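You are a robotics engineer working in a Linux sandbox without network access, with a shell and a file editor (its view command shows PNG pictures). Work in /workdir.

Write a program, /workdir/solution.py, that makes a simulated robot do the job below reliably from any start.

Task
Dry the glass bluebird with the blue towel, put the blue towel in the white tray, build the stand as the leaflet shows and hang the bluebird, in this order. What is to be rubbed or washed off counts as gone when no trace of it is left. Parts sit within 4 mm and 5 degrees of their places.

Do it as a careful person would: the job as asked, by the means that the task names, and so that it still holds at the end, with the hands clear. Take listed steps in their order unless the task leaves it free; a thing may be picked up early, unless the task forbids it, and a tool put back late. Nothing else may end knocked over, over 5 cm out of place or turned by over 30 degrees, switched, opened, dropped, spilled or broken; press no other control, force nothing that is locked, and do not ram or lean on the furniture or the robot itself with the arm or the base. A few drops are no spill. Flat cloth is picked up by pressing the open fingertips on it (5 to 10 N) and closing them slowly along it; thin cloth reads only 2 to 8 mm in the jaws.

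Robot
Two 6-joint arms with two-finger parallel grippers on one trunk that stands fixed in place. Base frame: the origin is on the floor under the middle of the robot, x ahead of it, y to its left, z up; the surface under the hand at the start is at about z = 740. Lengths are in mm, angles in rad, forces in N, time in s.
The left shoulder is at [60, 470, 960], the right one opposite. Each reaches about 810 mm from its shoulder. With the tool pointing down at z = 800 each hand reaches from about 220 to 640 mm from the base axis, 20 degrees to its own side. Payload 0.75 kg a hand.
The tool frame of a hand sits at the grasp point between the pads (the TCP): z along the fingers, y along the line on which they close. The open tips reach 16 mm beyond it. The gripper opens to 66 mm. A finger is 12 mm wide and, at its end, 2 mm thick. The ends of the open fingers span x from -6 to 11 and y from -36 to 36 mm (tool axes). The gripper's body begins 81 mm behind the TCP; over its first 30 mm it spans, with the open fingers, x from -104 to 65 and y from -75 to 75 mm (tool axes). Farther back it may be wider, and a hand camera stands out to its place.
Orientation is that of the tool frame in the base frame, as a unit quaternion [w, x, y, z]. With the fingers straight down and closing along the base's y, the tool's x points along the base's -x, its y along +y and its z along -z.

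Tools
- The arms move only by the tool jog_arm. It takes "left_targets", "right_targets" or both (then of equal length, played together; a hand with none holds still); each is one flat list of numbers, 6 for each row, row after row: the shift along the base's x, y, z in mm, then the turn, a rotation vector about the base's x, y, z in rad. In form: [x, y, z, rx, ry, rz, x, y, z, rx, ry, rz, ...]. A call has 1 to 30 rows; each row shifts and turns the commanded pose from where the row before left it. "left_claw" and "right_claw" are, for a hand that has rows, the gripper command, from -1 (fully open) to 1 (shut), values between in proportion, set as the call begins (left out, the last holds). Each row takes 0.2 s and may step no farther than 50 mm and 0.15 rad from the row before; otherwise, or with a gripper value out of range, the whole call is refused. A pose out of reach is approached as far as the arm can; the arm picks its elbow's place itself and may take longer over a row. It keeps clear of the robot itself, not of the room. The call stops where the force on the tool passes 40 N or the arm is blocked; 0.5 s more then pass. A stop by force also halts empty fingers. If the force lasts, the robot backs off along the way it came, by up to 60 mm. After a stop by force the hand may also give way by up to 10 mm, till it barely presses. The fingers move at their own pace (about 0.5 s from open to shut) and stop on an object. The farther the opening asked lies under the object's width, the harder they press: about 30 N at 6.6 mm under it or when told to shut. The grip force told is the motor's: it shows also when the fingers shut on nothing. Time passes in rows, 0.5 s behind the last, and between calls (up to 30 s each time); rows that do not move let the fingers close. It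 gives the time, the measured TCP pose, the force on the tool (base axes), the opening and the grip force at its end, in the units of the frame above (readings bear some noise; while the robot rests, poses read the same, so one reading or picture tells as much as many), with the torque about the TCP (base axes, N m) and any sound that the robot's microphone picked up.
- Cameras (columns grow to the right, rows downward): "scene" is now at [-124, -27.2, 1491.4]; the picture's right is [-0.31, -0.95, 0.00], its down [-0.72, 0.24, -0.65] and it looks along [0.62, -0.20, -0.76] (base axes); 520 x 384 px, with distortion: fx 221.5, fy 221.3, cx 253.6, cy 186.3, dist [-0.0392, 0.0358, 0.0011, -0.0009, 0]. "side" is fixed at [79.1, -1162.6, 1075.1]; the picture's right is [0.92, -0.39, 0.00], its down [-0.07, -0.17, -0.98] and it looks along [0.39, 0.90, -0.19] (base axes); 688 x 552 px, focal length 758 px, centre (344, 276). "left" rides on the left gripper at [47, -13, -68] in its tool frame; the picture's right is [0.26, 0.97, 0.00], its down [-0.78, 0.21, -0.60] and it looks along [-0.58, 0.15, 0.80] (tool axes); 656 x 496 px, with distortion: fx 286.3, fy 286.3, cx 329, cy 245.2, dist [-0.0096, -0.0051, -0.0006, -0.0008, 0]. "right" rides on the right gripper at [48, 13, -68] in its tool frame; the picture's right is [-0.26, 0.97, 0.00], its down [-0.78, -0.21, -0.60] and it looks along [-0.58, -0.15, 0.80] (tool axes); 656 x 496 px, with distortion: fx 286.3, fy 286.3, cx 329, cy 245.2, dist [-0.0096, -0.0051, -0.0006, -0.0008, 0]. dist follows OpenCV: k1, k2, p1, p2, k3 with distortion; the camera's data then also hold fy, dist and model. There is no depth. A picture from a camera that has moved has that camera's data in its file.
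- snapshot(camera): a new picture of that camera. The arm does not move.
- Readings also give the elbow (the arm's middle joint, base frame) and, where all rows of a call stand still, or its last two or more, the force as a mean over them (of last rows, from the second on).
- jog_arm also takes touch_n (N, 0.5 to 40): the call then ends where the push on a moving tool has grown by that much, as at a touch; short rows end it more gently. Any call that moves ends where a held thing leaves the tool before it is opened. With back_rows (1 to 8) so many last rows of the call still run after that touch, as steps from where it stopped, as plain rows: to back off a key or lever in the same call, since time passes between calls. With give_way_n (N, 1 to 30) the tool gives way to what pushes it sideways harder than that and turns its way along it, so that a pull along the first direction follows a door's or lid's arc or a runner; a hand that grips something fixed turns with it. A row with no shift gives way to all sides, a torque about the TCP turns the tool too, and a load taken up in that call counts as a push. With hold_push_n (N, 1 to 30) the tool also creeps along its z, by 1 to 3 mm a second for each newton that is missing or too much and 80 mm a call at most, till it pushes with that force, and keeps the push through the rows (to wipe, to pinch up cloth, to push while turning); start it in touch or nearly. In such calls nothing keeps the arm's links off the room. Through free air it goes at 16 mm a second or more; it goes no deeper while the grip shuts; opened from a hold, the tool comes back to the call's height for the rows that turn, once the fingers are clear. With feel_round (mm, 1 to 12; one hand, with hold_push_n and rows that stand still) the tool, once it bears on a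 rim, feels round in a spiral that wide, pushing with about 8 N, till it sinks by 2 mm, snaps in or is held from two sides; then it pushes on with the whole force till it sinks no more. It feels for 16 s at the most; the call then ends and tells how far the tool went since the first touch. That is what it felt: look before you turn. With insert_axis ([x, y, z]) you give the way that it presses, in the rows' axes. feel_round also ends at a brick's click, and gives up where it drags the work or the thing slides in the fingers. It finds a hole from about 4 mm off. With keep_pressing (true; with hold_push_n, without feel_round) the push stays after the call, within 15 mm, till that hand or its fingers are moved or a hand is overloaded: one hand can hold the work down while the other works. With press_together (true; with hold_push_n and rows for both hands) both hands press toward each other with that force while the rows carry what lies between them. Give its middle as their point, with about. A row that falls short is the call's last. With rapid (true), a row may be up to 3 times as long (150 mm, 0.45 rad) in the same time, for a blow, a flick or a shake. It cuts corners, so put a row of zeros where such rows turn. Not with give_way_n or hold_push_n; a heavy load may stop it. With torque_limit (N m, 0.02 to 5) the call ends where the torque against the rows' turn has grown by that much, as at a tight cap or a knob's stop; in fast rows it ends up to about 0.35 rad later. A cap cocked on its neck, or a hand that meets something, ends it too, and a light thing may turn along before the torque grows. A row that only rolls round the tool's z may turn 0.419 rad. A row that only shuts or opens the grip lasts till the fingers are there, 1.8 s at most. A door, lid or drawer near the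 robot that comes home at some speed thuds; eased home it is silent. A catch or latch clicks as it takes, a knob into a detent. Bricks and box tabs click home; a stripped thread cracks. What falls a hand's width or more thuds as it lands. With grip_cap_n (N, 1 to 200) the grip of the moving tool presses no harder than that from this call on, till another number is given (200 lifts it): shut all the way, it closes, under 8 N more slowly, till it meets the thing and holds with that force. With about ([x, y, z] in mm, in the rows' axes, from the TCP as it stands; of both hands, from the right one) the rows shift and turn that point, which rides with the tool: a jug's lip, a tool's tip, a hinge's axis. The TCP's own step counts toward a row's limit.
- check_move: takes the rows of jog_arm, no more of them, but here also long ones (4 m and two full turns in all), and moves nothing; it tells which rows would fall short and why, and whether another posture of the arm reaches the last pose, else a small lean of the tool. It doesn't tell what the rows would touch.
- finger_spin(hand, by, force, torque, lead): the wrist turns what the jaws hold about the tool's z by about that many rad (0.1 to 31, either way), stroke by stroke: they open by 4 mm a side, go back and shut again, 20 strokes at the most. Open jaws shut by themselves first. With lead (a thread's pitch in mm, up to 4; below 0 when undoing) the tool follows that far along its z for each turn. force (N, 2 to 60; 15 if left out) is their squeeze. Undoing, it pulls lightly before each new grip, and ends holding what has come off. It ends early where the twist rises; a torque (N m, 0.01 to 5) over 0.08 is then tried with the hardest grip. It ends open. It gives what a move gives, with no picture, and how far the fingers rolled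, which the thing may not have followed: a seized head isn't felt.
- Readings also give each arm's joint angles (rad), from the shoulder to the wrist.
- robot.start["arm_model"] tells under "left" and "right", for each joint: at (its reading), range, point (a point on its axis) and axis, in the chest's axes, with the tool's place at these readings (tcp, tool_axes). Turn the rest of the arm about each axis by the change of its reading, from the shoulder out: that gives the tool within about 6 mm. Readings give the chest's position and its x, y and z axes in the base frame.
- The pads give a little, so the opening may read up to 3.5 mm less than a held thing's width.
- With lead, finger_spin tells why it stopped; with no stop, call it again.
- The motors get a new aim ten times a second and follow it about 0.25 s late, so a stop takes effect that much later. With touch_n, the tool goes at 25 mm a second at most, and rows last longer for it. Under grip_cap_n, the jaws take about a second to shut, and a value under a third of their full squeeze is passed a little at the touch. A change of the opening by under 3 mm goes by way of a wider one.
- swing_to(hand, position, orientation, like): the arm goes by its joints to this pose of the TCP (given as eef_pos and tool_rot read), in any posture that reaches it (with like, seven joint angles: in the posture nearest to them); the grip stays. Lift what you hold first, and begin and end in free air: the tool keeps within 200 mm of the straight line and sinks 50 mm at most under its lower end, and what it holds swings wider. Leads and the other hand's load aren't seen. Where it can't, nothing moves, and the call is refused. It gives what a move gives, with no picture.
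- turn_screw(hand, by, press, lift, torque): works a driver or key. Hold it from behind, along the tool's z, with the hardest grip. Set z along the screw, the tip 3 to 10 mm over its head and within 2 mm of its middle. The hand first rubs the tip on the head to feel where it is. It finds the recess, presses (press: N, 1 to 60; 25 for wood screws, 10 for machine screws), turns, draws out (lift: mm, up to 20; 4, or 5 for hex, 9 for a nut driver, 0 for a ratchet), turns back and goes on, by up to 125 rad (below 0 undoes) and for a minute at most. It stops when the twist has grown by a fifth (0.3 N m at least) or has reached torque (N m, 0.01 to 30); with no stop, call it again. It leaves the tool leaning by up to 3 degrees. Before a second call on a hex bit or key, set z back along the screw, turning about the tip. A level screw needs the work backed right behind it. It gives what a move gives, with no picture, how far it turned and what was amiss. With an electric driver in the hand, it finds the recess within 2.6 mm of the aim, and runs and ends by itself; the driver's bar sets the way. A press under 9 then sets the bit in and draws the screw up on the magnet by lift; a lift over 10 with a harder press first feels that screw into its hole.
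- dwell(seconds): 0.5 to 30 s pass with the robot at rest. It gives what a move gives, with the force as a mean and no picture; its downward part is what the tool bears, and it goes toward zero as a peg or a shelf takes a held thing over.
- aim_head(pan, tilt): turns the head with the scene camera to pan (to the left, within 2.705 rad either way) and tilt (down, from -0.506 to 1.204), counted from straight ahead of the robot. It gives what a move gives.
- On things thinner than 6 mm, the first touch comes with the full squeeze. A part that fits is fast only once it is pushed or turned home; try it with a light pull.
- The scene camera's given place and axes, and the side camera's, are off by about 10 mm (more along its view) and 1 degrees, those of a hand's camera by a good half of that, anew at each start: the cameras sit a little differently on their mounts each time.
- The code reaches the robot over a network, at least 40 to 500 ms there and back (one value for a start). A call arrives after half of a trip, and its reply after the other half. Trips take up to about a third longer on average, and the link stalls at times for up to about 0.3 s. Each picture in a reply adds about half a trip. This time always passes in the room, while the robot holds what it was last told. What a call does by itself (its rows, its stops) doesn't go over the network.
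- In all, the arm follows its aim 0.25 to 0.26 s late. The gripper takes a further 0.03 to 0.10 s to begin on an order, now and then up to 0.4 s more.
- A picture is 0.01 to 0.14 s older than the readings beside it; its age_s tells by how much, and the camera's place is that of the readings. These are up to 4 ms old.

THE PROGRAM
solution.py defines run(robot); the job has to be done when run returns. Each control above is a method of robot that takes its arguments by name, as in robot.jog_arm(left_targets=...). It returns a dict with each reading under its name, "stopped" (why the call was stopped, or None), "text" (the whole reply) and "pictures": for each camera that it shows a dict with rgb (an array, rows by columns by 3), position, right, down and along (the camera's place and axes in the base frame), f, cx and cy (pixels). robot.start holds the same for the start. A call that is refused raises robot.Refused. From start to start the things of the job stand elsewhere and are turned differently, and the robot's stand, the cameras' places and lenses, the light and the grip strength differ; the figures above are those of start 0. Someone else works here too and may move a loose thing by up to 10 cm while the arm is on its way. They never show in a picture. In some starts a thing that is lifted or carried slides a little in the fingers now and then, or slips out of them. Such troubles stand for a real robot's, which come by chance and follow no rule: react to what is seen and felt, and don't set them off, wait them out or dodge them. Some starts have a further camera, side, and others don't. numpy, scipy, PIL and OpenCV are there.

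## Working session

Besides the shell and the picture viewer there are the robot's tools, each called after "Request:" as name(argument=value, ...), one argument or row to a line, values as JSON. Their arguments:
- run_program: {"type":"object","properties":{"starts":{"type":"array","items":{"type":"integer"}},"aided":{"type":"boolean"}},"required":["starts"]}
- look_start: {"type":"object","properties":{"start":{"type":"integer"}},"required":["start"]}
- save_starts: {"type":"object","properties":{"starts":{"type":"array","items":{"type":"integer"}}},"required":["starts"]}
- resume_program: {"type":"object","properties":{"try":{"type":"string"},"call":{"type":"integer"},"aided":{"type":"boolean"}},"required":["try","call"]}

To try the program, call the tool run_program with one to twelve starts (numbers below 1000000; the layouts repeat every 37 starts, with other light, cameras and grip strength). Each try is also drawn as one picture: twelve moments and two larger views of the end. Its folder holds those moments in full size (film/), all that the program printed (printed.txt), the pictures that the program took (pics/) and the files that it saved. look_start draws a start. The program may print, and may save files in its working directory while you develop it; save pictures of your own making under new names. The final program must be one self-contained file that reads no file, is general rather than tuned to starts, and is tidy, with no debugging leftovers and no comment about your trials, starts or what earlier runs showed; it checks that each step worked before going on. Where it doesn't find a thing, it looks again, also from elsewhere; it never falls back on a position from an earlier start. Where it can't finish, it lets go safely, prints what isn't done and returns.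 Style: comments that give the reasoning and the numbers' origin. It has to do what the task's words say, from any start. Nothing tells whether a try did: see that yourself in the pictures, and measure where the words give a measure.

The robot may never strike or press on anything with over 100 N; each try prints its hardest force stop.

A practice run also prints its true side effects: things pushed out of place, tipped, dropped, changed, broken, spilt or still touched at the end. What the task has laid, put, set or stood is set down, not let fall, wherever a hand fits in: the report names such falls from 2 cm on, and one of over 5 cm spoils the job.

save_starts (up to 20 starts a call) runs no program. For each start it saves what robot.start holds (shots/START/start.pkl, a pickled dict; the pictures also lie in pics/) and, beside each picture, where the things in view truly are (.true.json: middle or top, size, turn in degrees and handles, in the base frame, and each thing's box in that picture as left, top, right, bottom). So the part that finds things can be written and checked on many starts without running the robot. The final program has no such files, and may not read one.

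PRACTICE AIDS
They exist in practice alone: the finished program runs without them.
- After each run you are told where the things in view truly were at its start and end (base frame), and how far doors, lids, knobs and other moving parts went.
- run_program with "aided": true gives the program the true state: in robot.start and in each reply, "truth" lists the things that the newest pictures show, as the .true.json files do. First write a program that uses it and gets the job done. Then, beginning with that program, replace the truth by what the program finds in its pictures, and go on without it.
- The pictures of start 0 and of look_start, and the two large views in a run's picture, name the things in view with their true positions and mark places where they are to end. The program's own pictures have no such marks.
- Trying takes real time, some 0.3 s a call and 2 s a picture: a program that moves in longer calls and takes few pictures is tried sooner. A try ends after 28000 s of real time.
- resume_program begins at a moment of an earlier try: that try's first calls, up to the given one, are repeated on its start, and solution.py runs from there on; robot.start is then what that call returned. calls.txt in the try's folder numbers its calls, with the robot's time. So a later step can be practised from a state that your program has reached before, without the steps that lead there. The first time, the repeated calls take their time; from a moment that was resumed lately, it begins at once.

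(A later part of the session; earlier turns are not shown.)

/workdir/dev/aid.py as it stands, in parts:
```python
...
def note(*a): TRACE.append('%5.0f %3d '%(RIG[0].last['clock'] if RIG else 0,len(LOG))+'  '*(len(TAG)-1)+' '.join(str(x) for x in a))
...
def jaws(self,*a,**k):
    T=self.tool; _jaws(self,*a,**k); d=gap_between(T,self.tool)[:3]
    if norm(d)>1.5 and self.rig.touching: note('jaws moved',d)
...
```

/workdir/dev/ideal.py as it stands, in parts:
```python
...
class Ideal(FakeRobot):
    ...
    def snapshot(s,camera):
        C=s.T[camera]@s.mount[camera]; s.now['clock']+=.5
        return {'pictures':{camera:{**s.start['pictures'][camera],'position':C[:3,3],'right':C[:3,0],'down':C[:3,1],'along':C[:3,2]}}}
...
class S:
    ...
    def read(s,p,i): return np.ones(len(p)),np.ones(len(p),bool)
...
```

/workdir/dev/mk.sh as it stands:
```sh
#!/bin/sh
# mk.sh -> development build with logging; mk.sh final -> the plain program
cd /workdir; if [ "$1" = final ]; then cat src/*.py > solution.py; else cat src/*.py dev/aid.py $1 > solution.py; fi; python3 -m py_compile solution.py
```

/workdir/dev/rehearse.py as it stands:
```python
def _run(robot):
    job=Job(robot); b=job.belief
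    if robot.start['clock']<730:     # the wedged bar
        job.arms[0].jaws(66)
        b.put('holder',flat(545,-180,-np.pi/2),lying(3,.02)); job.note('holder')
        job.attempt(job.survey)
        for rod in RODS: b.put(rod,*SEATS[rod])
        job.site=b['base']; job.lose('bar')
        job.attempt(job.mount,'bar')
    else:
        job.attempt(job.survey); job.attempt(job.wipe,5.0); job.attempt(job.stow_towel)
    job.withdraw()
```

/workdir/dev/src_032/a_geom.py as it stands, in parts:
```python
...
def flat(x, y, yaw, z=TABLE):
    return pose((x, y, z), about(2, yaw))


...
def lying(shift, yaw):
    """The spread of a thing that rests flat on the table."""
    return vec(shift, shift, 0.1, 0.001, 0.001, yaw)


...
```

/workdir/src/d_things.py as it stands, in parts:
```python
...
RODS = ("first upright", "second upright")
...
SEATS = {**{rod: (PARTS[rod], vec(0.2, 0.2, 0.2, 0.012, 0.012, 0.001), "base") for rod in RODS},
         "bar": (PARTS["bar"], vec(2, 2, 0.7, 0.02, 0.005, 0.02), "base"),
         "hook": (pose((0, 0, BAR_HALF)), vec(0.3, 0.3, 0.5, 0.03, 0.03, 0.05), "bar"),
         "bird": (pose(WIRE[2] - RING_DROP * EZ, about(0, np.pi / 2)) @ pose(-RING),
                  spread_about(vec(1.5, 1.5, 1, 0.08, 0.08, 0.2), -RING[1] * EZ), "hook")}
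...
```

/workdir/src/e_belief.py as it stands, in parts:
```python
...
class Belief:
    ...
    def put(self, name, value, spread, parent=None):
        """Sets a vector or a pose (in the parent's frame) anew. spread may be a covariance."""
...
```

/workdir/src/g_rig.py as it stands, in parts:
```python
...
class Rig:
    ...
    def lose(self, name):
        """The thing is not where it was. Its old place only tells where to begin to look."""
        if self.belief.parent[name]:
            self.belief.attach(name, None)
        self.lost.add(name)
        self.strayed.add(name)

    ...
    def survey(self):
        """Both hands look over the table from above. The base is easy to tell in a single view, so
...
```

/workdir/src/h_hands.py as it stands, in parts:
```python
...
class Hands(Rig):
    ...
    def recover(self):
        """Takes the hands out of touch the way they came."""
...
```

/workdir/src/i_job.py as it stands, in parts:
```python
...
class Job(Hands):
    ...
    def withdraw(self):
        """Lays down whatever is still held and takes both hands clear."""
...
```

```bash
cd /workdir && sed -n 80,392p src/g_rig.py
```

```text
    @contextlib.contextmanager
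    def reserving(self, placed):
        """Counts things as if they stood at these places too; placed holds (name, pose)."""
        before = self.room
        self.room = before | {(len(before), k, j): box.moved(T)
                              for k, (name, T) in enumerate(placed) for j, box in enumerate(kind_of(name).solids)}
        try:
            yield
        finally:
            self.room = before

    @contextlib.contextmanager
    def without(self, *names):
        """Counts things as if they had been taken away."""
        before, self.lost = self.lost, self.lost | set(names)
        try:
            yield
        finally:
            self.lost = before

    def park(self, arm):
        if arm.miss(HOME[arm.side]) > 30 and not any(arm.travel(HOME[arm.side], margin) for margin in (25, 12, 5)):
            raise Trouble("the %s arm has no free way back" % arm.side)

    def viewpoints(self, arm, points, distance, worth, through, margin):
        """Tool poses, best first, from which the hand's camera has the points in free sight, from
        not much farther than distance. worth rates the lines from the points to the camera;
        through names the things that the points belong to."""
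        n, mount, lens = 6000, self.belief.value[arm.side + " camera"], arm.lens
        lens.hidden = finger_mask(lens, mount, arm.opening)
        # Draw the tool's axes about the outward direction, and the spot in the picture.
        out = points.mean(0) - SHOULDER[arm.side]
        R = tool_axes(np.arctan2(out[1], out[0]) + self.rng.normal(size=n) * 0.9, self.rng.uniform(-0.3, 1.9, n), self.rng.uniform(-2.9, 2.9, n))
        spot = self.rng.uniform((-0.55, -0.6, 1), (0.55, 0.4, 1), (n, 3))
        far = distance * np.exp(self.rng.uniform(0, 0.8, n))
        sight = (R @ (unit(spot) @ mount[:3, :3].T)[..., None])[..., 0] * far[:, None]
        T = pose(points.mean(0) - sight - R @ mount[:3, 3], R)
        q = inverse(arm.side, T)
        keep = (joint_room(q) > 0.06) & (sight[:, 2] < 0.25 * far)
        T, q, sight, far = T[keep], q[keep], sight[keep], far[keep]
        cameras = T @ mount
        eyes = cameras[:, None, :3, 3]
        pixels = lens.pixel((points - eyes) @ cameras[:, :3, :3], np.eye(4))
        seen = np.all([lens.sees(pixels + d) for d in ((25, 0), (-25, 0), (0, 25), (0, -25))], 0)
        seen &= ~balls_block(arm.other.balls(arm.other.posture, load=False), points, eyes)
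        for name in set(self.things()) - set(through):
            for box in kind_of(name).solids:
                seen &= box.moved(self.belief[name]).entry(points, eyes - points) > 1
        score = 4 * seen.mean(1) - np.log(far / distance) - 0.12 * np.linalg.norm(q - arm.posture, axis=1) + worth(-sight)
        best = [k for k in np.argsort(-score)[:600] if seen[k].any()]
        for k in range(0, len(best), 50):
            yield from T[best[k:k + 50]][arm.room(q[best[k:k + 50]]) > margin]

    def view(self, arm, points, distance, worth, through, margin=22.0):
        for T in itertools.islice(self.viewpoints(arm, points, distance, worth, through, margin), 0, 60, 12):
            if arm.travel(T, margin):
                return arm.look()
        return None

    def keep(self, view):
        """Gives a view its own camera pose in the belief, so that it serves after the arm has moved
        on. The last ten are kept."""
        name, self.kept = "view %d" % (self.kept % 10), self.kept + 1
        self.belief.put(name, np.eye(4), np.zeros(6), view.name)
        self.belief.attach(name, None)
        view.name, view.number = name, self.kept
        return view

    def overview(self, points, distance, earlier=(), novelty=1.0, rise=1.0, front=np.zeros(3)):
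        """A kept view of the points by the nearer free arm, in a list that is empty if there is none."""
        centre = points.mean(0)
        for arm in sorted((a for a in self.arms if not a.held), key=lambda a: norm(centre + 200 * front - SHOULDER[a.side])):
            if not arm.other.held and norm(arm.other.tool[:2, 3] - centre[:2]) < 380:
                self.park(arm.other)
            arm.jaws(66)
            view = self.view(arm, points, distance, fresh_lines(earlier, centre, novelty, rise, front), set(self.things()) - {"leaflet"}, 25)
            if view is not None:
                return [self.keep(view)]
        return []

    def edge_fit(self, views, name, tries=2, found=None):
        return self.belief.fit(views, [name], [other for other in self.things() if other != name], tries, self.rng, found)

    def trusted(self, fit, share=0.5):
        """Corrects the belief by a fit if enough of the edges were where they should be."""
        good = bool(fit.count >= 12 and fit.share > share and fit.surprise < 40)
        if good:
            self.belief.accept(fit)
        return good

    def match(self, view, name, tries=2):
        return self.trusted(self.edge_fit([view], name, tries))

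    def sights(self, views, name):
        masks = set(self.things()) - {name, *PARTNERS.get(name.split()[-1], ())}
        for view in views:
            view.camera = self.belief[view.name]
        return [Sight(view, [box.moved(self.belief[other]) for other in masks for box in kind_of(other).covers]) for view in views]

    def note(self, name):
        self.lost.discard(name)
        if name != "leaflet":
            corners = at(self.belief[name], kind_of(name).corners)[:, :2]
            self.low, self.high = np.minimum(self.low, corners.min(0)), np.maximum(self.high, corners.max(0))

    def adopt(self, views, name, guesses, share, count=0):
        """Starts the thing anew at whichever guess its edges bear out best, if any. A guess is a
        pose, its spread and a handicap; at least count edge points must be in sight."""
        before, best = self.belief.state(), None
        for T, spread, handicap in guesses:
            self.belief.put(name, T, spread)
            fit = self.edge_fit(views, name, 8 if handicap else 4, None if handicap else T)
            if best is None or fit.score - handicap * fit.count > best[0]:
                best = fit.score - handicap * fit.count, fit, self.belief.state()
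        self.belief.restore(best[2])
        if best[1].count < count or not self.trusted(best[1], share):
            self.belief.restore(before)
            return False
        self.note(name)
        return True

    def spot(self, views, name, whole=True):
        """Finds a thing in views of the whole or of a part of it, also where someone has moved it;
        tells whether it did."""
        known, kind = name in self.things(), kind_of(name)
        stay = self.edge_fit(views, name, 4) if known else None
        enough = SURE.get(name, 0.55 if whole else 0.45)       # from close by, one edge lost in a shadow weighs much
        if name == "hook" or (known and self.belief.parent[name]):      # a search in one view cannot tell their poses
            return known and self.trusted(stay, enough)
        if name in self.lost and name in SEATS:
            return len(views) > 1 and self.spot_fallen(views, name)
        if not known:
            return self.spot_anew(views, name, None)
        corners, stick = at(self.belief[name], kind.corners), name in ("bar", *RODS)
        if not (stick and corners[:, 2].mean() > TABLE + 12) and self.spot_anew(views, name, stay):
            return True
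        # Only its holes tell which way up the bar is, and only its two ends which way an upright lies.
        if stick and whole and stay.share < 0.9:
            spread = np.maximum(self.belief.doubt(name), lying(10, 0.1))
            if self.adopt(views, name, [(self.belief[name] @ twin, spread, 0) for twin in kind.twins], max(0.6, stay.share + 0.06)):
                return True
        return self.trusted(stay, enough)

    def spot_anew(self, views, name, stay):
        """Searches for a thing that lies flat. A new place has to fit clearly better than the old one, whose fit is stay."""
        kind, sights, looks = kind_of(name), self.sights(views, name), LOOKS[name.split()[-1]]
        rests = kind.rests if name != "bird" else np.concatenate([[pose(BLOCK_TOP * EZ)] * 2, kind.rests])
        found, value = search(sights, looks, rests, self.rng)
        if value <= 0.72 or (stay and likeness(sights, looks, self.belief[name][None])[0] > value - 0.06):
            return False
        share = max(SURE.get(name, 0.6), stay.share + 0.1) if stay else 0.6
        if stay and self.trusted(self.edge_fit(views, name, 2, found), share):       # it was the arm that was off
            return True
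        return self.adopt(views, name, [(found @ twin, lying(40, 0.2), 0) for twin in kind.twins], share)

    def spot_fallen(self, views, name):
        """A thing that fell may lie on another or lean on it, which takes two views to tell. That has
        to explain the edges clearly better than lying flat on the table does."""
        kind, sights, guesses = kind_of(name), self.sights(views, name), []
        raised = np.concatenate([shifted(kind.rests, height * EZ) for height in (10, SLAB_TOP, 32, BLOCK_TOP)])
        for rests, spread, handicap in ((kind.rests, lying(40, 0.2), 0), (raised, loose(8, 0.15), 0.1)):
            found, value = search(sights, LOOKS[name.split()[-1]], rests, self.rng)
            guesses += [(found @ twin, spread, handicap) for twin in kind.twins if value > 0.5]
        return bool(guesses) and self.adopt(views, name, guesses, 0.62, 70)

    def spot_towel(self, views):
        """The towel's frame has y along its longer side."""
        self.cloth = find_towel(self.sights(views, "towel"))
        if self.cloth is None:
            return False
        middle, (width, length), angle = cv2.minAreaRect(self.cloth[:, :2].astype(np.float32))
        found = flat(*(self.cloth[:, :2].mean(0) + middle) / 2, np.radians(angle + 90 * (width > length)))
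        self.belief.put("towel", shifted(found, (self.support(found[:3, 3], "towel") - TABLE) * EZ), lying(5, 0.1))
        self.note("towel")
        return True

    def support(self, point, name):
        """The height of what the open fingertips would meet about that point."""
        above = ring(point, 30, 8) * (1, 1, 0) + (TABLE + 70) * EZ
        return TABLE + 70 - min(box.entry(above, 0 * above - EZ).min() for box in self.obstacles((name, *RODS)))

    def spot_hook(self, views):
        """Brass lumps in the views are looked at from near by, till one proves to be the hook. Three
        quarters of its outline may fit a wrong pose, so a poor fit counts only after many views."""
        sights, tried = self.sights(views, "hook"), [np.zeros(3)]
        for _ in range(3):
            cube, value = find_cube(sights, self.rng, lambda p: on_table(p) & (np.linalg.norm(p[..., None, :] - tried, axis=-1).min(-1) > 40))
            if value < 0.6:
                break
            tried.append(cube)
            close = []
            for distance, rise, share in ((150, 1, 1), (120, 1, 0.8), (120, 0.7, 0.78), (120, 0.6, 0.74), (120, 1, 0.66)):
                close += self.overview(patch(cube, 25, 25), distance, close, 3.0, rise)
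                near = self.sights(close, "hook")
                better, value = find_cube(near, self.rng, lambda p: np.linalg.norm(p - tried[-1], axis=-1) < 45)
                if value < 0.6:
                    break
                cube = better
                if len(close) > 1:
                    T, misfit = find_hook(near, cube, self.rng)
                    if misfit < 2.2 and self.adopt(close, "hook", [(T, loose(10, 0.15), 0)], share):
                        return True
        return False

    def find(self, views, name):
        if name == "towel":
            return self.spot_towel(views)
        if name == "hook":
            return (name in self.things() and self.trusted(self.edge_fit(views, name, 4), 0.78)) or self.spot_hook(views)
        return self.spot(views, name)

    def match_all(self, view, name):
        """Matches what the thing stands on or hangs from, from the bottom up, then the thing itself."""
        parent = self.belief.parent[name]
        if parent in KINDS:
            self.match_all(view, parent)
        return self.match(view, name)

    def seated(self, name):
        """Whether a thing that sits in another is seen there, in up to three views from the side."""
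        points, views = at(self.belief[name], kind_of(name).corners[::3]), []
        for _ in range(3):
            views += self.overview(points, 200, views, 2.0, 0.35, -self.belief["base"][:3, 1] * (name == "bird"))
            if views and self.match_all(views[-1], name):
                return True
        return False

    def locate(self, name):
        """Looks for a thing at its last place, then in a seat that it may have dropped into, then
        about that place, then all over the table."""
        places = [(patch(vec(x, y, TABLE), 130, 180), 380) for zones in ZONES.values() for x, y in zones]
        if name in self.belief.value:
            last = self.belief[name]
            if self.belief.parent[name]:
                if self.seated(name):
                    return
                self.locate("base")         # someone may have moved the whole stand
                if self.seated(name):
                    return
                self.lose(name)
            else:
                for T, spread, parent in (seats[name] for seats in (STORED, SEATS) if name in seats and name in self.lost):
                    if norm(at(self.belief[parent], T[:3, 3]) - last[:3, 3]) < 200:
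                        self.belief.put(name, T, spread, parent)
                        self.lost.discard(name)
                        if self.seated(name):
                            return
                        self.lose(name)
            corners = at(last, kind_of(name).corners)
            centre, half = corners.mean(0), np.ptp(corners, axis=0) / 2
            below = vec(*centre[:2], TABLE)
            places.sort(key=lambda place: norm(place[0].mean(0) - below))
            places = [(patch(below, 150, 150), 330)] * 2 + places
            if name not in self.lost:
                places.insert(0, (patch(centre, half[0] + 10, half[1] + 10), 110 + 0.9 * norm(half)))
        views = []
        for k, (points, distance) in enumerate(places):
            views += self.overview(points, distance, views[-2:])
            views = [view for view in views[-4:] if view.number > self.kept - 10]
            if views and self.find(views, name):
                return
            if k and name in self.things():
                self.lose(name)
        raise Trouble("the %s was not found" % name)

    def calibrate(self, arm):
        """The fingers in their own camera's picture tell where that camera really sits."""
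        names, before, good = ["%s finger%+d" % (arm.side, s) for s in (-1, 1)], self.belief.state(), True
        for opening in (45, 66):
            arm.jaws(opening)
            view = arm.look()
            view.hidden[:] = False
            for s, name in zip((-1, 1), names):
                self.belief.put(name, pose((0, s * arm.opening / 2, 0)), loose(0.05, 0.0005), arm.side)
            good = good and self.trusted(self.belief.fit([view], names, (), 16, self.rng), 0.75)
        if not good:        # a dark background hides the dark fingers; a later view will serve
            self.belief.restore(before)
        return good

    def survey(self):
        """Both hands look over the table from above. The base is easy to tell in a single view, so
        it calibrates the arms; the other things are then sought in all the views together."""
        self.room.update(UNSEEN)
        belief, calibrated, views = self.belief, set(), []
        wanted = ("base", "leaflet", "holder", "bird", "tray", "bar", "towel")
        for _ in range(3):
            earlier, views = views, []
            for arm in (self.left, self.right):
                self.park(arm.other)
                for x, y in ZONES[arm.side]:
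                    points = patch(vec(x, y, TABLE), 130, 180)
                    view = self.view(arm, points, 380, fresh_lines(earlier + views, points.mean(0)), wanted, 25)
                    if view is not None:
                        if arm not in calibrated and self.calibrate(arm):
                            calibrated.add(arm)
                            view = arm.look()
                        self.spot([view], "base")
                        views.append(self.keep(view))
            for name in wanted:
                if name not in belief.value and self.find(views, name):
                    if name == "bird":
                        belief.put("block", flat(*belief[name][:2, 3], yaw_of(belief[name])), lying(2, 0.02))
                    for rod in RODS if name == "holder" else ():
                        belief.put(rod, *STORED[rod])
            if len(calibrated) == 2 and all(name in belief.value for name in wanted):
                break
        else:
            raise Trouble("not found: " + (", ".join(name for name in wanted if name not in belief.value) or "the fingers in their cameras"))
        self.room = dict(ROOM)
        edge = bare_up_to(self.sights(views, "table"), self.low[0], self.low[1] - 25)
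        if not self.spot_hook(views):
            self.locate("hook")
        self.low[1] = min(self.low[1], edge + 45)
```

```bash
cd /workdir && python3 - <<'E'
p='dev/rehearse.py'
s=open(p).read()
s=s.replace("    job=Job(robot); b=job.belief\n","    robot.start.setdefault('pictures',{})\n    for side in ('left','right'): robot.start['pictures'][side]=robot.snapshot(camera=side)['pictures'][side]\n    job=Job(robot); b=job.belief\n")
open(p,'w').write(s)
E
cat dev/rehearse.py; sh dev/mk.sh dev/rehearse.py; sed -n 58,130p src/f_arm.py
```

```text
def _run(robot):
    robot.start.setdefault('pictures',{})
    for side in ('left','right'): robot.start['pictures'][side]=robot.snapshot(camera=side)['pictures'][side]
    job=Job(robot); b=job.belief
    if robot.start['clock']<730:     # the wedged bar
        job.arms[0].jaws(66)
        b.put('holder',flat(545,-180,-np.pi/2),lying(3,.02)); job.note('holder')
        job.attempt(job.survey)
        for rod in RODS: b.put(rod,*SEATS[rod])
        job.site=b['base']; job.lose('bar')
        job.attempt(job.mount,'bar')
    else:
        job.attempt(job.survey); job.attempt(job.wipe,5.0); job.attempt(job.stow_towel)
    job.withdraw()
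class Arm:
    def __init__(self, rig, side):
        self.rig, self.side, self.belief = rig, side, rig.belief
        self.held, self.least_gap, self.setbacks, self.grey = None, 0.0, 0, None
        self.way_on, self.way_back = [], []         # tool poses that it is about to pass, and that lead out of touch
        self.lens = View(rig.last["pictures"][side])
        self.told_mount = inv(self.reading()) @ self.lens.told
        self.lag = Lag(side)
        self.belief.put(side, ARM_ERROR, ARM_SPREAD)
        self.belief.put(side + " slack", np.zeros(6), SLACK_SPREAD)
        self.belief.put(side + " camera", self.told_mount, MOUNT_SPREAD, side)
        self.belief.move_arm(side, inverse(side, self.reading()))
        self.guess_command()

    def guess_command(self, creep=0.0):
        """After the robot has set the command itself, about creep under where the arm rests."""
        q, self.push = self.belief.joints[self.side], np.zeros(6)
        self.command = shifted(forward(self.side, q + self.lag.lead(q, self.push))[0], -creep * EZ)
        self.lag.lose_command(creep)

    def value(self, name):
        return self.rig.last[self.side + "_" + name]

    def reading(self):
        w, x, y, z = self.value("tool_rot")
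        return pose(self.value("eef_pos"), Rotation.from_quat([x, y, z, w]).as_matrix())

    @property
    def tool(self):
        return self.belief[self.side]

    @property
    def opening(self):
        return max(float(self.value("finger_gap")), 0.0)

    def read_joints(self, T):
        """The joint readings at which the tool truly stands at T (any array of poses)."""
        want = inverse(self.side, T)
        q = want - self.belief.value[self.side][:6]
        for _ in range(3):
            q = q + np.nan_to_num(want - inverse(self.side, self.belief.tool_at(self.side, q)))
        return q

    @property
    def other(self):
        return self.rig.right if self.side == "left" else self.rig.left

    @property
    def posture(self):
        return inverse(self.side, self.tool)

    def balls(self, q, opening=None, load=True):
        T, elbow, wrist = forward(self.side, q)
        own = [finger_balls(self.opening if opening is None else opening), palm_balls(self.side)]
        if load and self.held:
            own.append(moved_balls(self.belief.value[self.held], kind_of(self.held).balls))
        return np.concatenate([moved_balls(T, part) for part in own] + [link_balls(self.side, elbow, wrist)], -2)

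    def room(self, q, ignore=(), opening=None, load=True):
        """The least gap to anything, the other arm included, for any array of true postures."""
        mine = self.balls(np.nan_to_num(q), opening, load)
        least = clearance(mine, self.rig.obstacles(ignore))
        if "other arm" not in ignore:
            theirs = self.other.balls(inverse(self.other.side, np.array([self.other.tool, *self.other.way_on]))).reshape(-1, 4)
            theirs = theirs[np.isfinite(theirs).all(1)]
            flat_ = mine.reshape(-1, 4)
            square = (flat_[:, :3] ** 2).sum(1)[:, None] + (theirs[:, :3] ** 2).sum(1) - 2 * flat_[:, :3] @ theirs[:, :3].T
            gaps = (np.sqrt(np.maximum(square, 0)) - theirs[:, 3]).min(1) - flat_[:, 3]
            least = np.minimum(least, gaps.reshape(mine.shape[:-1]).min(-1) - 8)
        return least

    def strain(self, T, opening, ignore=(), slack=0.0):
        """A cost for each of an array of tool poses: it grows toward the joints' limits and toward
```

Request:
resume_program(
  try="033_start299",
  call=346,
)

```text
start 299: the program ran to its end; ended at 2304 s after 718 calls; force stops 0; side effects: none; picture: runs/035_start299/film.png
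truly, at the start (base frame, mm): blue towel middle [333.0, 50.0, 748.0], its own corners [[266.0, 131.0, 746.0], [266.0, -32.0, 750.0], [405.0, -21.0, 748.0], [405.0, 121.0, 755.0]], 83% lying open; glass bluebird middle [441.0, 220.0, 787.0], turned -90.0 degrees; dish top [357.0, -256.0, 744.0], turned -97.0 degrees; slate stand base middle [547.0, 4.0, 757.0], turned 92.0 degrees; brass upright middle [545.0, -180.0, 847.0], turned -90.0 degrees; brass upright middle [545.0, -230.0, 847.0], turned -90.0 degrees; oak cross bar middle [438.0, 10.0, 748.0], turned 100.0 degrees; brass hook middle [492.0, -168.0, 746.0], turned -94.0 degrees; mailer left inner wall middle [390.0, -683.0, 741.0], turned to 0.0 degrees (shut 90.0, open 0.0); mailer left wall top middle [390.0, -723.0, 741.0], turned to 0.0 degrees (shut 90.0, open 0.0); mailer left outer wall middle [390.0, -764.0, 741.0], turned to -0.0 degrees (shut 90.0, open 0.0); mailer left front ear middle [294.0, -779.0, 741.0], turned to -0.0 degrees (shut 90.0, open 0.0); heart case middle [325.0, -555.0, 748.0], turned -90.0 degrees; wax pot middle [420.0, -555.0, 748.0], turned -90.0 degrees; mailer left back ear middle [485.0, -779.0, 741.0], turned to 0.0 degrees (shut 90.0, open 0.0); mailer front wall middle [293.0, -900.0, 741.0], turned to -0.0 degrees (shut 90.0, open 0.0)
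truly, at the end (base frame, mm): blue towel middle [357.0, -260.0, 756.0], its own corners [[307.0, -186.0, 750.0], [284.0, -306.0, 770.0], [412.0, -328.0, 764.0], [432.0, -224.0, 767.0]], 57% lying open; glass bluebird middle [441.0, 220.0, 787.0], turned -90.0 degrees; dish top [357.0, -256.0, 744.0], turned -97.0 degrees; slate stand base middle [402.0, -37.0, 757.0], turned 167.0 degrees; brass upright middle [329.0, -21.0, 847.0], turned -74.0 degrees; brass upright middle [475.0, -54.0, 847.0], turned -164.0 degrees; oak cross bar middle [389.0, -90.0, 748.0], turned 167.0 degrees; brass hook middle [492.0, -168.0, 746.0], turned -94.0 degrees; wax pot middle [420.0, -555.0, 748.0], turned -90.0 degrees
truly, parts that move: mailer left inner wall turns from 90 (shut) to 0 (open) degrees: 0 at the start, 0 to 0 on the way, 0 at the end; mailer left wall top turns from 90 (shut) to 0 (open) degrees: 0 at the start, 0 to 0 on the way, 0 at the end; mailer left outer wall turns from 90 (shut) to 0 (open) degrees: -0 at the start, -0 to -0 on the way, -0 at the end; mailer left front ear turns from 90 (shut) to 0 (open) degrees: -0 at the start, -0 to -0 on the way, -0 at the end; mailer left back ear turns from 90 (shut) to 0 (open) degrees: 0 at the start, 0 to 0 on the way, 0 at the end; mailer front wall turns from 90 (shut) to 0 (open) degrees: -0 at the start, -0 to -0 on the way, -0 at the end; mailer left lid wing turns from 90 (shut) to 0 (open) degrees: 0 at the start, 0 to 0 on the way, 0 at the end; mailer back wall turns from 90 (shut) to 0 (open) degrees: -0 at the start, -0 to -0 on the way, -0 at the end
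Trouble: not found: tray
Trouble: not found: tray
Trouble: not found: tray
Trouble: not found: tray
Trouble: not found: tray
Trouble: not found: tray
Trouble: not found: tray
Trouble: not found: tray
Trouble: not found: tray
Trouble: not found: tray
Trouble: not found: tray
Trouble: not found: tray
Traceback (most recent call last):
  File "solution.py", line 2919, in run
    try: _run(robot)
         ~~~~^^^^^^^
  File "solution.py", line 2951, in _run
    job.attempt(job.survey)
    ~~~~~~~~~~~^^^^^^^^^^^^
  File "solution.py", line 2814, in attempt
    return step(*arguments)
  File "solution.py", line 2892, in g
    try: r=f(self,*a,**k)
           ~^^^^^^^^^^^^^
  File "solution.py", line 1939, in survey
    raise Trouble("not found: " + (", ".join(name for name in wanted if name not in belief.value) or "the fingers in their cameras"))
<run_path>.Trouble: not found: tray
clock 2303.7 looks 324
```

```bash
cd /workdir && grep -n "tray\|dish" dev/ideal.py | head; head -c 2500 runs/035_start299/trace.txt
```

```text
  714   0 survey
  719   2   fit left finger-1 1.00/118/7 d0.0/0.0
  720   3   fit left finger-1 1.00/118/1 d0.0/0.0
  720   4   fit base 0.95/195/6 d39.7/0.6
  723   5   NOFIT base 0.95/109/8 d18.2/3.7
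  723   5   NOFIT base 0.95/111/4 d27.7/1.8
  723   5   fit base 0.95/109/8 d18.2/3.7
  727   6   fit base 0.88/43/0 d1.6/0.2
  739   8   fit right finger-1 0.92/118/3 d0.0/0.0
  740   9   fit right finger-1 0.95/118/0 d0.0/0.0
  740  10   NOFIT base 0.84/168/4 d16.5/1.4
  740  10   NOFIT base 0.73/203/3 d31.7/0.8
  740  10   fit base 0.85/168/4 d16.7/1.4
  745  11   NOFIT base 0.92/158/3 d3.9/0.1
  745  11   NOFIT base 0.92/155/1 d5.7/3.4
  745  11   fit base 0.91/158/3 d3.8/0.1
  753  13   NOFIT base 0.49/49/8 d4.3/0.3
  753  13   NOFIT base 0.59/91/1 d3.9/13.1
  753  13   fit base 0.61/33/1 d1.0/0.1
  753  13   fit leaflet 0.99/299/11 d10.8/0.7
  753  13   fit bird 0.93/932/4 d3.1/1.3
  753  13   NOFIT tray 0.19/79/1 d11.5/8.7
  753  13   fit bar 0.96/469/10 d2.6/1.3
  753  13   spot_towel . -> True 0s
  771  14   fit base 0.91/148/1 d0.9/0.1
  775  15   fit base 0.95/130/1 d0.2/0.1
  779  16   fit base 0.95/86/1 d0.1/0.0
  789  17   NOFIT base 0.80/132/6 d0.5/0.1
  789  17   NOFIT base 0.81/134/0 d5.7/3.4
  789  17   fit base 0.79/131/6 d0.5/0.1
  792  18   fit base 0.66/85/1 d0.2/0.0
  796  19   fit base 0.92/133/1 d0.2/0.0
  798  20   fit base 0.94/34/0 d0.1/0.0
  808  21   fit base 0.82/180/0 d0.1/0.0
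  812  22   fit base 0.98/117/1 d0.0/0.0
  815  23   fit base 0.95/109/1 d0.1/0.0
  826  24   fit base 0.63/210/1 d0.1/0.0
  831  25   fit base 0.90/126/0 d0.1/0.0
  834  26   fit base 0.74/34/0 d0.0/0.0
  836  27   TROUBLE not found: tray
  836  27 recover
  836  27 survey
  848  29   fit left finger-1 0.97/118/0 d0.0/0.0
  849  30   fit left finger-1 0.94/118/0 d0.0/0.0
  849  31   fit base 0.95/148/0 d0.1/0.0
  853  32   fit base 0.96/141/1 d0.1/0.0
  858  33   fit base 0.72/69/1 d0.0/0.0
  868  35   fit right finger-1 0.91/118/0 d0.0/0.0
  869  36   fit right finger-1 0.95/118/0 d0.0/0.0
  869  37   NOFIT base 0.81/108/4 d0.2/0.0
  869  37   NOFIT base 0.82/109/0 d4.3/1.5
  869  37   fit base 0.81/108/4 d0.2/0.0
  872  38   fit base 0.95/171/0 d0.1/0.0
  875  39   fit base 0.98/89/0 d0.0/0.0
  878  40   fit base 0.94/155/0 d0.0/0.0
  878  40   NOFIT tray 0.56/146/7 d11.5/8.5
  895  41   fit base 0.82/155/0 d0.1/0.0
  905  42   fit base 0.97/104/0 d0.0/0.0
  910  43   fit base 0.59/54/1 d0.0/0.0
  920  44   fit base 0.91/173/1 d0.1/0.0
  922  45   NO
```

```bash
cd /workdir && grep -n "TRAY_HALF\|tray" src/d_*.py | head; grep -rn "dish" dev/*.py | head -5
```

```text
src/d_models.py:84:# The tray: the outside of its rim, with corners of 15 mm radius.
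src/d_models.py:85:TRAY_HALF, TRAY_TOP = vec(95.6, 83.0), 22.0
src/d_models.py:86:TRAY = [Mark([(*(np.sign(heading(a + np.pi / 4)[:2]) * (TRAY_HALF - 15) + 15 * heading(a + b)[:2]), TRAY_TOP)
src/d_things.py:149:    "tray": [("white", grid(range(-75, 76, 25), range(-60, 61, 24), 5)), ("not white", border(-108, 108, -96, 96, 12, 22))],
src/d_things.py:185:    "tray": Kind(TRAY, [Box((-96, -83, 0), (96, 83, 4))] + [Box((x - 5, -83, 0), (x + 5, 83, 24)) for x in (-91, 91)]
dev/sim.py:19:        if n=='dish': out['tray']=flat(*c[:2],yaw)
dev/tab.py:11:    for n in ['glass bluebird','blue towel','dish','slate stand base','brass upright','oak cross bar','brass hook']:
```

```bash
cd /workdir && cat > dev/rehearse.py <<'E'
def _run(robot):
    robot.start.setdefault('pictures',{})
    for side in ('left','right'): robot.start['pictures'][side]=robot.snapshot(camera=side)['pictures'][side]
    job=Job(robot); b=job.belief
    def again(step,*a):
        for _ in range(4):
            try: return step(*a)
            except Trouble as e: print('Trouble',e); job.recover()
    if robot.start['clock']<730:     # the wedged bar
        job.arms[0].jaws(66)
        b.put('holder',flat(545,-180,-np.pi/2),lying(3,.02)); job.note('holder')
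        b.put('tray',flat(357,-256,np.radians(-97)),lying(3,.02)); job.note('tray')
        job.survey()
        for rod in RODS: b.put(rod,*SEATS[rod])
        job.site=b['base']; job.lose('bar')
        again(job.mount,'bar')
    else:
        job.survey(); again(job.wipe,5.0); again(job.stow_towel)
    job.withdraw()
E
sh dev/mk.sh dev/rehearse.py; grep -n "holder" dev/sim.py
```

```text
26:    b=out['bird'][:3,3]; out['holder']=flat(b[0]+104,b[1]-400,-np.pi/2)
34:    for rod,x in zip(RODS,HOLDER_HOLES[::-1]): b.put(rod,pose((x,0,4)),lying(1,.01),'holder')
```

Request:
resume_program(
  try="033_start299",
  call=346,
)

```text
start 299: the program ran to its end; ended at 992 s after 144 calls; force stops 0; side effects: none; picture: runs/036_start299/film.png
truly, at the start (base frame, mm): blue towel middle [333.0, 50.0, 748.0], its own corners [[266.0, 131.0, 746.0], [266.0, -32.0, 750.0], [405.0, -21.0, 748.0], [405.0, 121.0, 755.0]], 83% lying open; glass bluebird middle [441.0, 220.0, 787.0], turned -90.0 degrees; dish top [357.0, -256.0, 744.0], turned -97.0 degrees; slate stand base middle [547.0, 4.0, 757.0], turned 92.0 degrees; brass upright middle [545.0, -180.0, 847.0], turned -90.0 degrees; brass upright middle [545.0, -230.0, 847.0], turned -90.0 degrees; oak cross bar middle [438.0, 10.0, 748.0], turned 100.0 degrees; brass hook middle [492.0, -168.0, 746.0], turned -94.0 degrees; mailer left inner wall middle [390.0, -683.0, 741.0], turned to 0.0 degrees (shut 90.0, open 0.0); mailer left wall top middle [390.0, -723.0, 741.0], turned to 0.0 degrees (shut 90.0, open 0.0); mailer left outer wall middle [390.0, -764.0, 741.0], turned to -0.0 degrees (shut 90.0, open 0.0); mailer left front ear middle [294.0, -779.0, 741.0], turned to -0.0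 degrees (shut 90.0, open 0.0); heart case middle [325.0, -555.0, 748.0], turned -90.0 degrees; wax pot middle [420.0, -555.0, 748.0], turned -90.0 degrees; mailer left back ear middle [485.0, -779.0, 741.0], turned to 0.0 degrees (shut 90.0, open 0.0); mailer front wall middle [293.0, -900.0, 741.0], turned to -0.0 degrees (shut 90.0, open 0.0)
truly, at the end (base frame, mm): blue towel middle [357.0, -260.0, 756.0], its own corners [[307.0, -186.0, 750.0], [284.0, -306.0, 770.0], [412.0, -328.0, 764.0], [432.0, -224.0, 767.0]], 57% lying open; glass bluebird middle [441.0, 220.0, 787.0], turned -90.0 degrees; dish top [357.0, -256.0, 744.0], turned -97.0 degrees; slate stand base middle [402.0, -37.0, 757.0], turned 167.0 degrees; brass upright middle [329.0, -20.0, 847.0], turned -74.0 degrees; brass upright middle [476.0, -54.0, 847.0], turned -164.0 degrees; oak cross bar middle [403.0, -37.0, 938.0], turned 167.0 degrees; brass hook middle [492.0, -168.0, 746.0], turned -94.0 degrees; heart case middle [325.0, -555.0, 748.0], turned -90.0 degrees; wax pot middle [420.0, -555.0, 748.0], turned -90.0 degrees; mailer left inner wall middle [390.0, -683.0, 741.0], turned to 0.0 degrees (shut 90.0, open 0.0); mailer left wall top middle [390.0, -723.0, 741.0], turned to 0.0 degrees (shut 90.0, open 0.0); buffer middle [510.0, -555.0, 748.0], turned -90.0 degrees; mailer left front ear middle [294.0, -779.0, 741.0], turned to -0.0 degrees (shut 90.0, open 0.0); mailer left outer wall middle [390.0, -764.0, 741.0], turned to -0.0 degrees (shut 90.0, open 0.0); mailer left back ear middle [485.0, -779.0, 741.0], turned to 0.0 degrees (shut 90.0, open 0.0)
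truly, parts that move: mailer left inner wall turns from 90 (shut) to 0 (open) degrees: 0 at the start, 0 to 0 on the way, 0 at the end; mailer left wall top turns from 90 (shut) to 0 (open) degrees: 0 at the start, 0 to 0 on the way, 0 at the end; mailer left outer wall turns from 90 (shut) to 0 (open) degrees: -0 at the start, -0 to -0 on the way, -0 at the end; mailer left front ear turns from 90 (shut) to 0 (open) degrees: -0 at the start, -0 to -0 on the way, -0 at the end; mailer left back ear turns from 90 (shut) to 0 (open) degrees: 0 at the start, 0 to 0 on the way, 0 at the end; mailer front wall turns from 90 (shut) to 0 (open) degrees: -0 at the start, -0 to -0 on the way, -0 at the end; light switch rocker turns from -7 (shut) to 7 (open) degrees: 7 at the start, 7 to 7 on the way, 7 at the end
clock 992.0 looks 45
```

```bash
cd /workdir && tail -n +22 runs/036_start299/trace.txt | cut -c1-170 | head -90
```

```text
  753  13   spot_hook .
  771  15     fit hook 0.92/129/9 d0.7/4.1
  771  15 mount bar
  771  15   locate bar
  780  16       NOFIT bar 0.16/123/2 d2.4/0.4
  784  17       fit base 0.84/177/12 d1.7/0.1
  784  17       NOFIT bar 0.35/108/5 d1.2/2.2
  789  18       fit base 0.97/143/2 d0.3/0.0
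  789  18       NOFIT bar 0.13/122/0 d0.9/0.5
  789  18     seated bar -> False 18s
  801  20     fit bar 0.98/135/4 d1.9/0.1
  801  20   locate bar
  807  21     NOFIT bar 1.00/82/3 d0.9/0.0
  807  21     NOFIT bar 1.00/77/0 d5.1/0.6
  807  21     fit bar 1.00/82/3 d0.9/0.0
  807  21   locate base
  811  22     fit base 0.88/182/0 d2.4/0.2
  811  22   relay bar . -> <G100:6.1,.> 1s
  811  22     choose bar <11.82,L,12350> at [-79.   12.3   0. ] way [ 0.2 -1.   0. ] close [ 0.  0. -1.] slant 0.00
  818  23     fit bar 0.85/39/4 d1.1/0.1
  825  23     line miss [ 0.3 -2.4 -3.2] F [11.  6. -7.] gap 0.0
  828  23     line miss [-2.4 -2.5 -5.6] F [ 4.  2. -7.] gap 0.0
  828  23   push_free bar G4:0.0 . -> True 14s
  828  23   locate bar
  838  25     fit bar 0.91/110/1 d2.6/1.0
  838  25   locate base
  842  26     NOFIT base 0.96/184/0 d1.8/0.2
  842  26     NOFIT base 0.95/182/0 d3.7/1.5
  842  26     fit base 0.96/183/0 d1.8/0.2
  842  26   relay bar . -> <G116:6.1,.> 1s
  842  26   choose bar <11.73,L,12350> at [-79.   12.3   0. ] way [ 0.2 -1.   0. ] close [ 0.  0. -1.] slant 0.00
  842  26   take L bar 12350
  855  27     NOFIT bar 1.00/63/3 d1.4/0.1
  855  27     NOFIT bar 1.00/100/0 d12.3/0.2
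  855  27     fit bar 1.00/63/3 d1.4/0.1
  858  28     NOFIT bar 1.00/63/0 d0.1/0.0
  858  28     NOFIT bar 1.00/63/0 d13.0/0.1
  858  28     fit bar 1.00/63/0 d0.1/0.0
  861  29     fit bar 1.00/63/1 d0.1/0.0
  868  29     line miss [-3.5  0.9 -7.9] F [ 2. -5. -8.] gap 15.2
  870  29     line miss [-0.3  2.6 -8.2] F [ 1. -3. -7.] gap 15.2
  870  29     check_hold L
  870  30       fit_hold L .
  870  30         fit bar 1.00/48/1 d1.2/0.5
  870  30   best_goal L G4:0.0 -> . 0s
  870  30   put_by L G4:0.0
  870  30     relay bar . -> <G108:6.1,.> 1s
  870  30     best_goal L G108:6.1 -> (394,105,748;-9) 0s
  870  30     set_down L (394,105,748;-9)
  881  30       check_hold L
  881  31         fit_hold L .
  881  31           fit bar 1.00/46/3 d4.9/2.9
  885  31       line miss [ 0.3 -0.1  2.6] F [-4.  9.  9.] gap 15.2
  885  31       let_go L (394,105,748;-9) .
  889  31         line miss [-0.2  0.7 -2.1] F [ 4. -9. -8.] gap 29.3
  889  31   locate bar
  894  32     NOFIT bar 1.00/102/0 d0.3/0.4
  894  32     NOFIT bar 1.00/102/0 d3.7/0.1
  894  32     fit bar 1.00/102/0 d0.3/0.4
  894  32   choose bar <2.48,L,11100> at [-3.5 11.5  0. ] way [ 0. -1.  0.] close [0. 0. 1.] slant 0.00
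  894  32   take L bar 11100
  906  33     NOFIT bar 1.00/81/0 d0.1/0.0
  906  33     NOFIT bar 1.00/81/0 d8.1/3.2
  906  33     fit bar 1.00/81/0 d0.1/0.0
  908  34     NOFIT bar 1.00/81/0 d0.1/0.0
  908  34     NOFIT bar 1.00/81/0 d6.2/0.0
  908  34     fit bar 1.00/81/0 d0.1/0.0
  911  35     fit bar 0.97/79/0 d0.0/0.0
  919  35     line miss [ 0.7 -0.1 -3.5] F [ 8. -7. -7.] gap 15.5
  921  35     line miss [-0.9  1.3 -3.5] F [ 0. -0. -7.] gap 15.5
  921  35     check_hold L
  921  36       fit_hold L .
  921  36         fit bar 1.00/61/1 d1.1/0.4
  921  36   best_goal L G4:0.0 -> (402,-40,938;-12) 0s
  921  36   insert L . 19.50 . 140
  934  36     check_hold L
  934  37       fit_hold L .
  934  37         fit bar 0.95/61/2 d2.4/1.2
  937  37     line miss [ 0.8  1.  -1.3] F [ 1. -1.  4.] gap 15.5
  937  37     line_up L . 140
  942  38       fit base 0.86/168/2 d0.7/0.0
  942  38       fit first upright 0.85/84/0 d0.0/0.4
  942  38       fit second upright 0.84/37/0 d0.0/0.2
  942  38       fit bar 1.00/49/0 d0.4/0.1
  952  39       fit base 0.99/85/3 d0.3/0.1
  952  39       fit first upright 0.72/36/1 d0.0/0.2
  952  39       fit second upright 0.92/66/0 d0.0/0.1
  952  39       fit bar 0.84/108/7 d0.6/0.4
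  954  40       fit base 0.96/111/1 d0.1/0.0
  954  40       fit first upright 0.85/74/1 d0.0/0.1
```

Request:
resume_program(
  try="033_start301",
  call=326,
)

```text
start 301: the program ran to its end; ended at 1318 s after 264 calls; force stops 0; side effects: none; picture: runs/037_start301/film.png
truly, at the start (base frame, mm): blue towel middle [383.0, 50.0, 748.0], its own corners [[316.0, 131.0, 746.0], [316.0, -32.0, 750.0], [455.0, -21.0, 748.0], [455.0, 121.0, 755.0]], 83% lying open; glass bluebird middle [491.0, 220.0, 787.0], turned -90.0 degrees; dish top [380.0, -206.0, 744.0], turned -93.0 degrees; slate stand base middle [528.0, 19.0, 757.0], turned -84.0 degrees; brass upright middle [595.0, -180.0, 847.0], turned -90.0 degrees; brass upright middle [595.0, -230.0, 847.0], turned -90.0 degrees; oak cross bar middle [531.0, -217.0, 748.0], turned -115.0 degrees; brass hook middle [590.0, -390.0, 746.0], turned 43.0 degrees; mailer left front ear middle [344.0, -779.0, 741.0], turned to -0.0 degrees (shut 90.0, open 0.0); mailer left wall top middle [440.0, -723.0, 741.0], turned to 0.0 degrees (shut 90.0, open 0.0); mailer left inner wall middle [440.0, -683.0, 741.0], turned to 0.0 degrees (shut 90.0, open 0.0); mailer left outer wall middle [440.0, -764.0, 741.0], turned to -0.0 degrees (shut 90.0, open 0.0); heart case middle [375.0, -555.0, 748.0], turned -90.0 degrees; mailer front wall middle [343.0, -900.0, 741.0], turned to -0.0 degrees (shut 90.0, open 0.0); wax pot middle [470.0, -555.0, 748.0], turned -90.0 degrees; mailer left back ear middle [535.0, -779.0, 741.0], turned to 0.0 degrees (shut 90.0, open 0.0)
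truly, at the end (base frame, mm): blue towel middle [372.0, -190.0, 760.0], its own corners [[420.0, -197.0, 799.0], [361.0, -221.0, 799.0], [404.0, -192.0, 747.0], [414.0, -171.0, 752.0]], 13% lying open; glass bluebird middle [491.0, 220.0, 787.0], turned -90.0 degrees; dish top [380.0, -206.0, 744.0], turned -93.0 degrees; slate stand base middle [528.0, 19.0, 757.0], turned -84.0 degrees; brass upright middle [595.0, -180.0, 847.0], turned -90.0 degrees; brass upright middle [595.0, -230.0, 847.0], turned -90.0 degrees; oak cross bar middle [531.0, -217.0, 748.0], turned -115.0 degrees; brass hook middle [590.0, -390.0, 746.0], turned 43.0 degrees; heart case middle [375.0, -555.0, 748.0], turned -90.0 degrees; wax pot middle [470.0, -555.0, 748.0], turned -90.0 degrees; mailer left inner wall middle [440.0, -683.0, 741.0], turned to 0.0 degrees (shut 90.0, open 0.0); mailer left wall top middle [440.0, -723.0, 741.0], turned to 0.0 degrees (shut 90.0, open 0.0); mailer left front ear middle [344.0, -779.0, 741.0], turned to -0.0 degrees (shut 90.0, open 0.0); mailer left outer wall middle [440.0, -764.0, 741.0], turned to -0.0 degrees (shut 90.0, open 0.0); buffer middle [560.0, -555.0, 748.0], turned -90.0 degrees; mailer left back ear middle [535.0, -779.0, 741.0], turned to 0.0 degrees (shut 90.0, open 0.0)
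truly, parts that move: mailer left front ear turns from 90 (shut) to 0 (open) degrees: -0 at the start, -0 to -0 on the way, -0 at the end; mailer left wall top turns from 90 (shut) to 0 (open) degrees: 0 at the start, 0 to 0 on the way, 0 at the end; mailer left inner wall turns from 90 (shut) to 0 (open) degrees: 0 at the start, 0 to 0 on the way, 0 at the end; mailer left outer wall turns from 90 (shut) to 0 (open) degrees: -0 at the start, -0 to -0 on the way, -0 at the end; mailer front wall turns from 90 (shut) to 0 (open) degrees: -0 at the start, -0 to -0 on the way, -0 at the end; mailer left back ear turns from 90 (shut) to 0 (open) degrees: 0 at the start, 0 to 0 on the way, 0 at the end
Trouble the towel is not where it was
Trouble the towel was not found
Trouble the towel was not found
Trouble the towel was not found
clock 1318.4 looks 69
```

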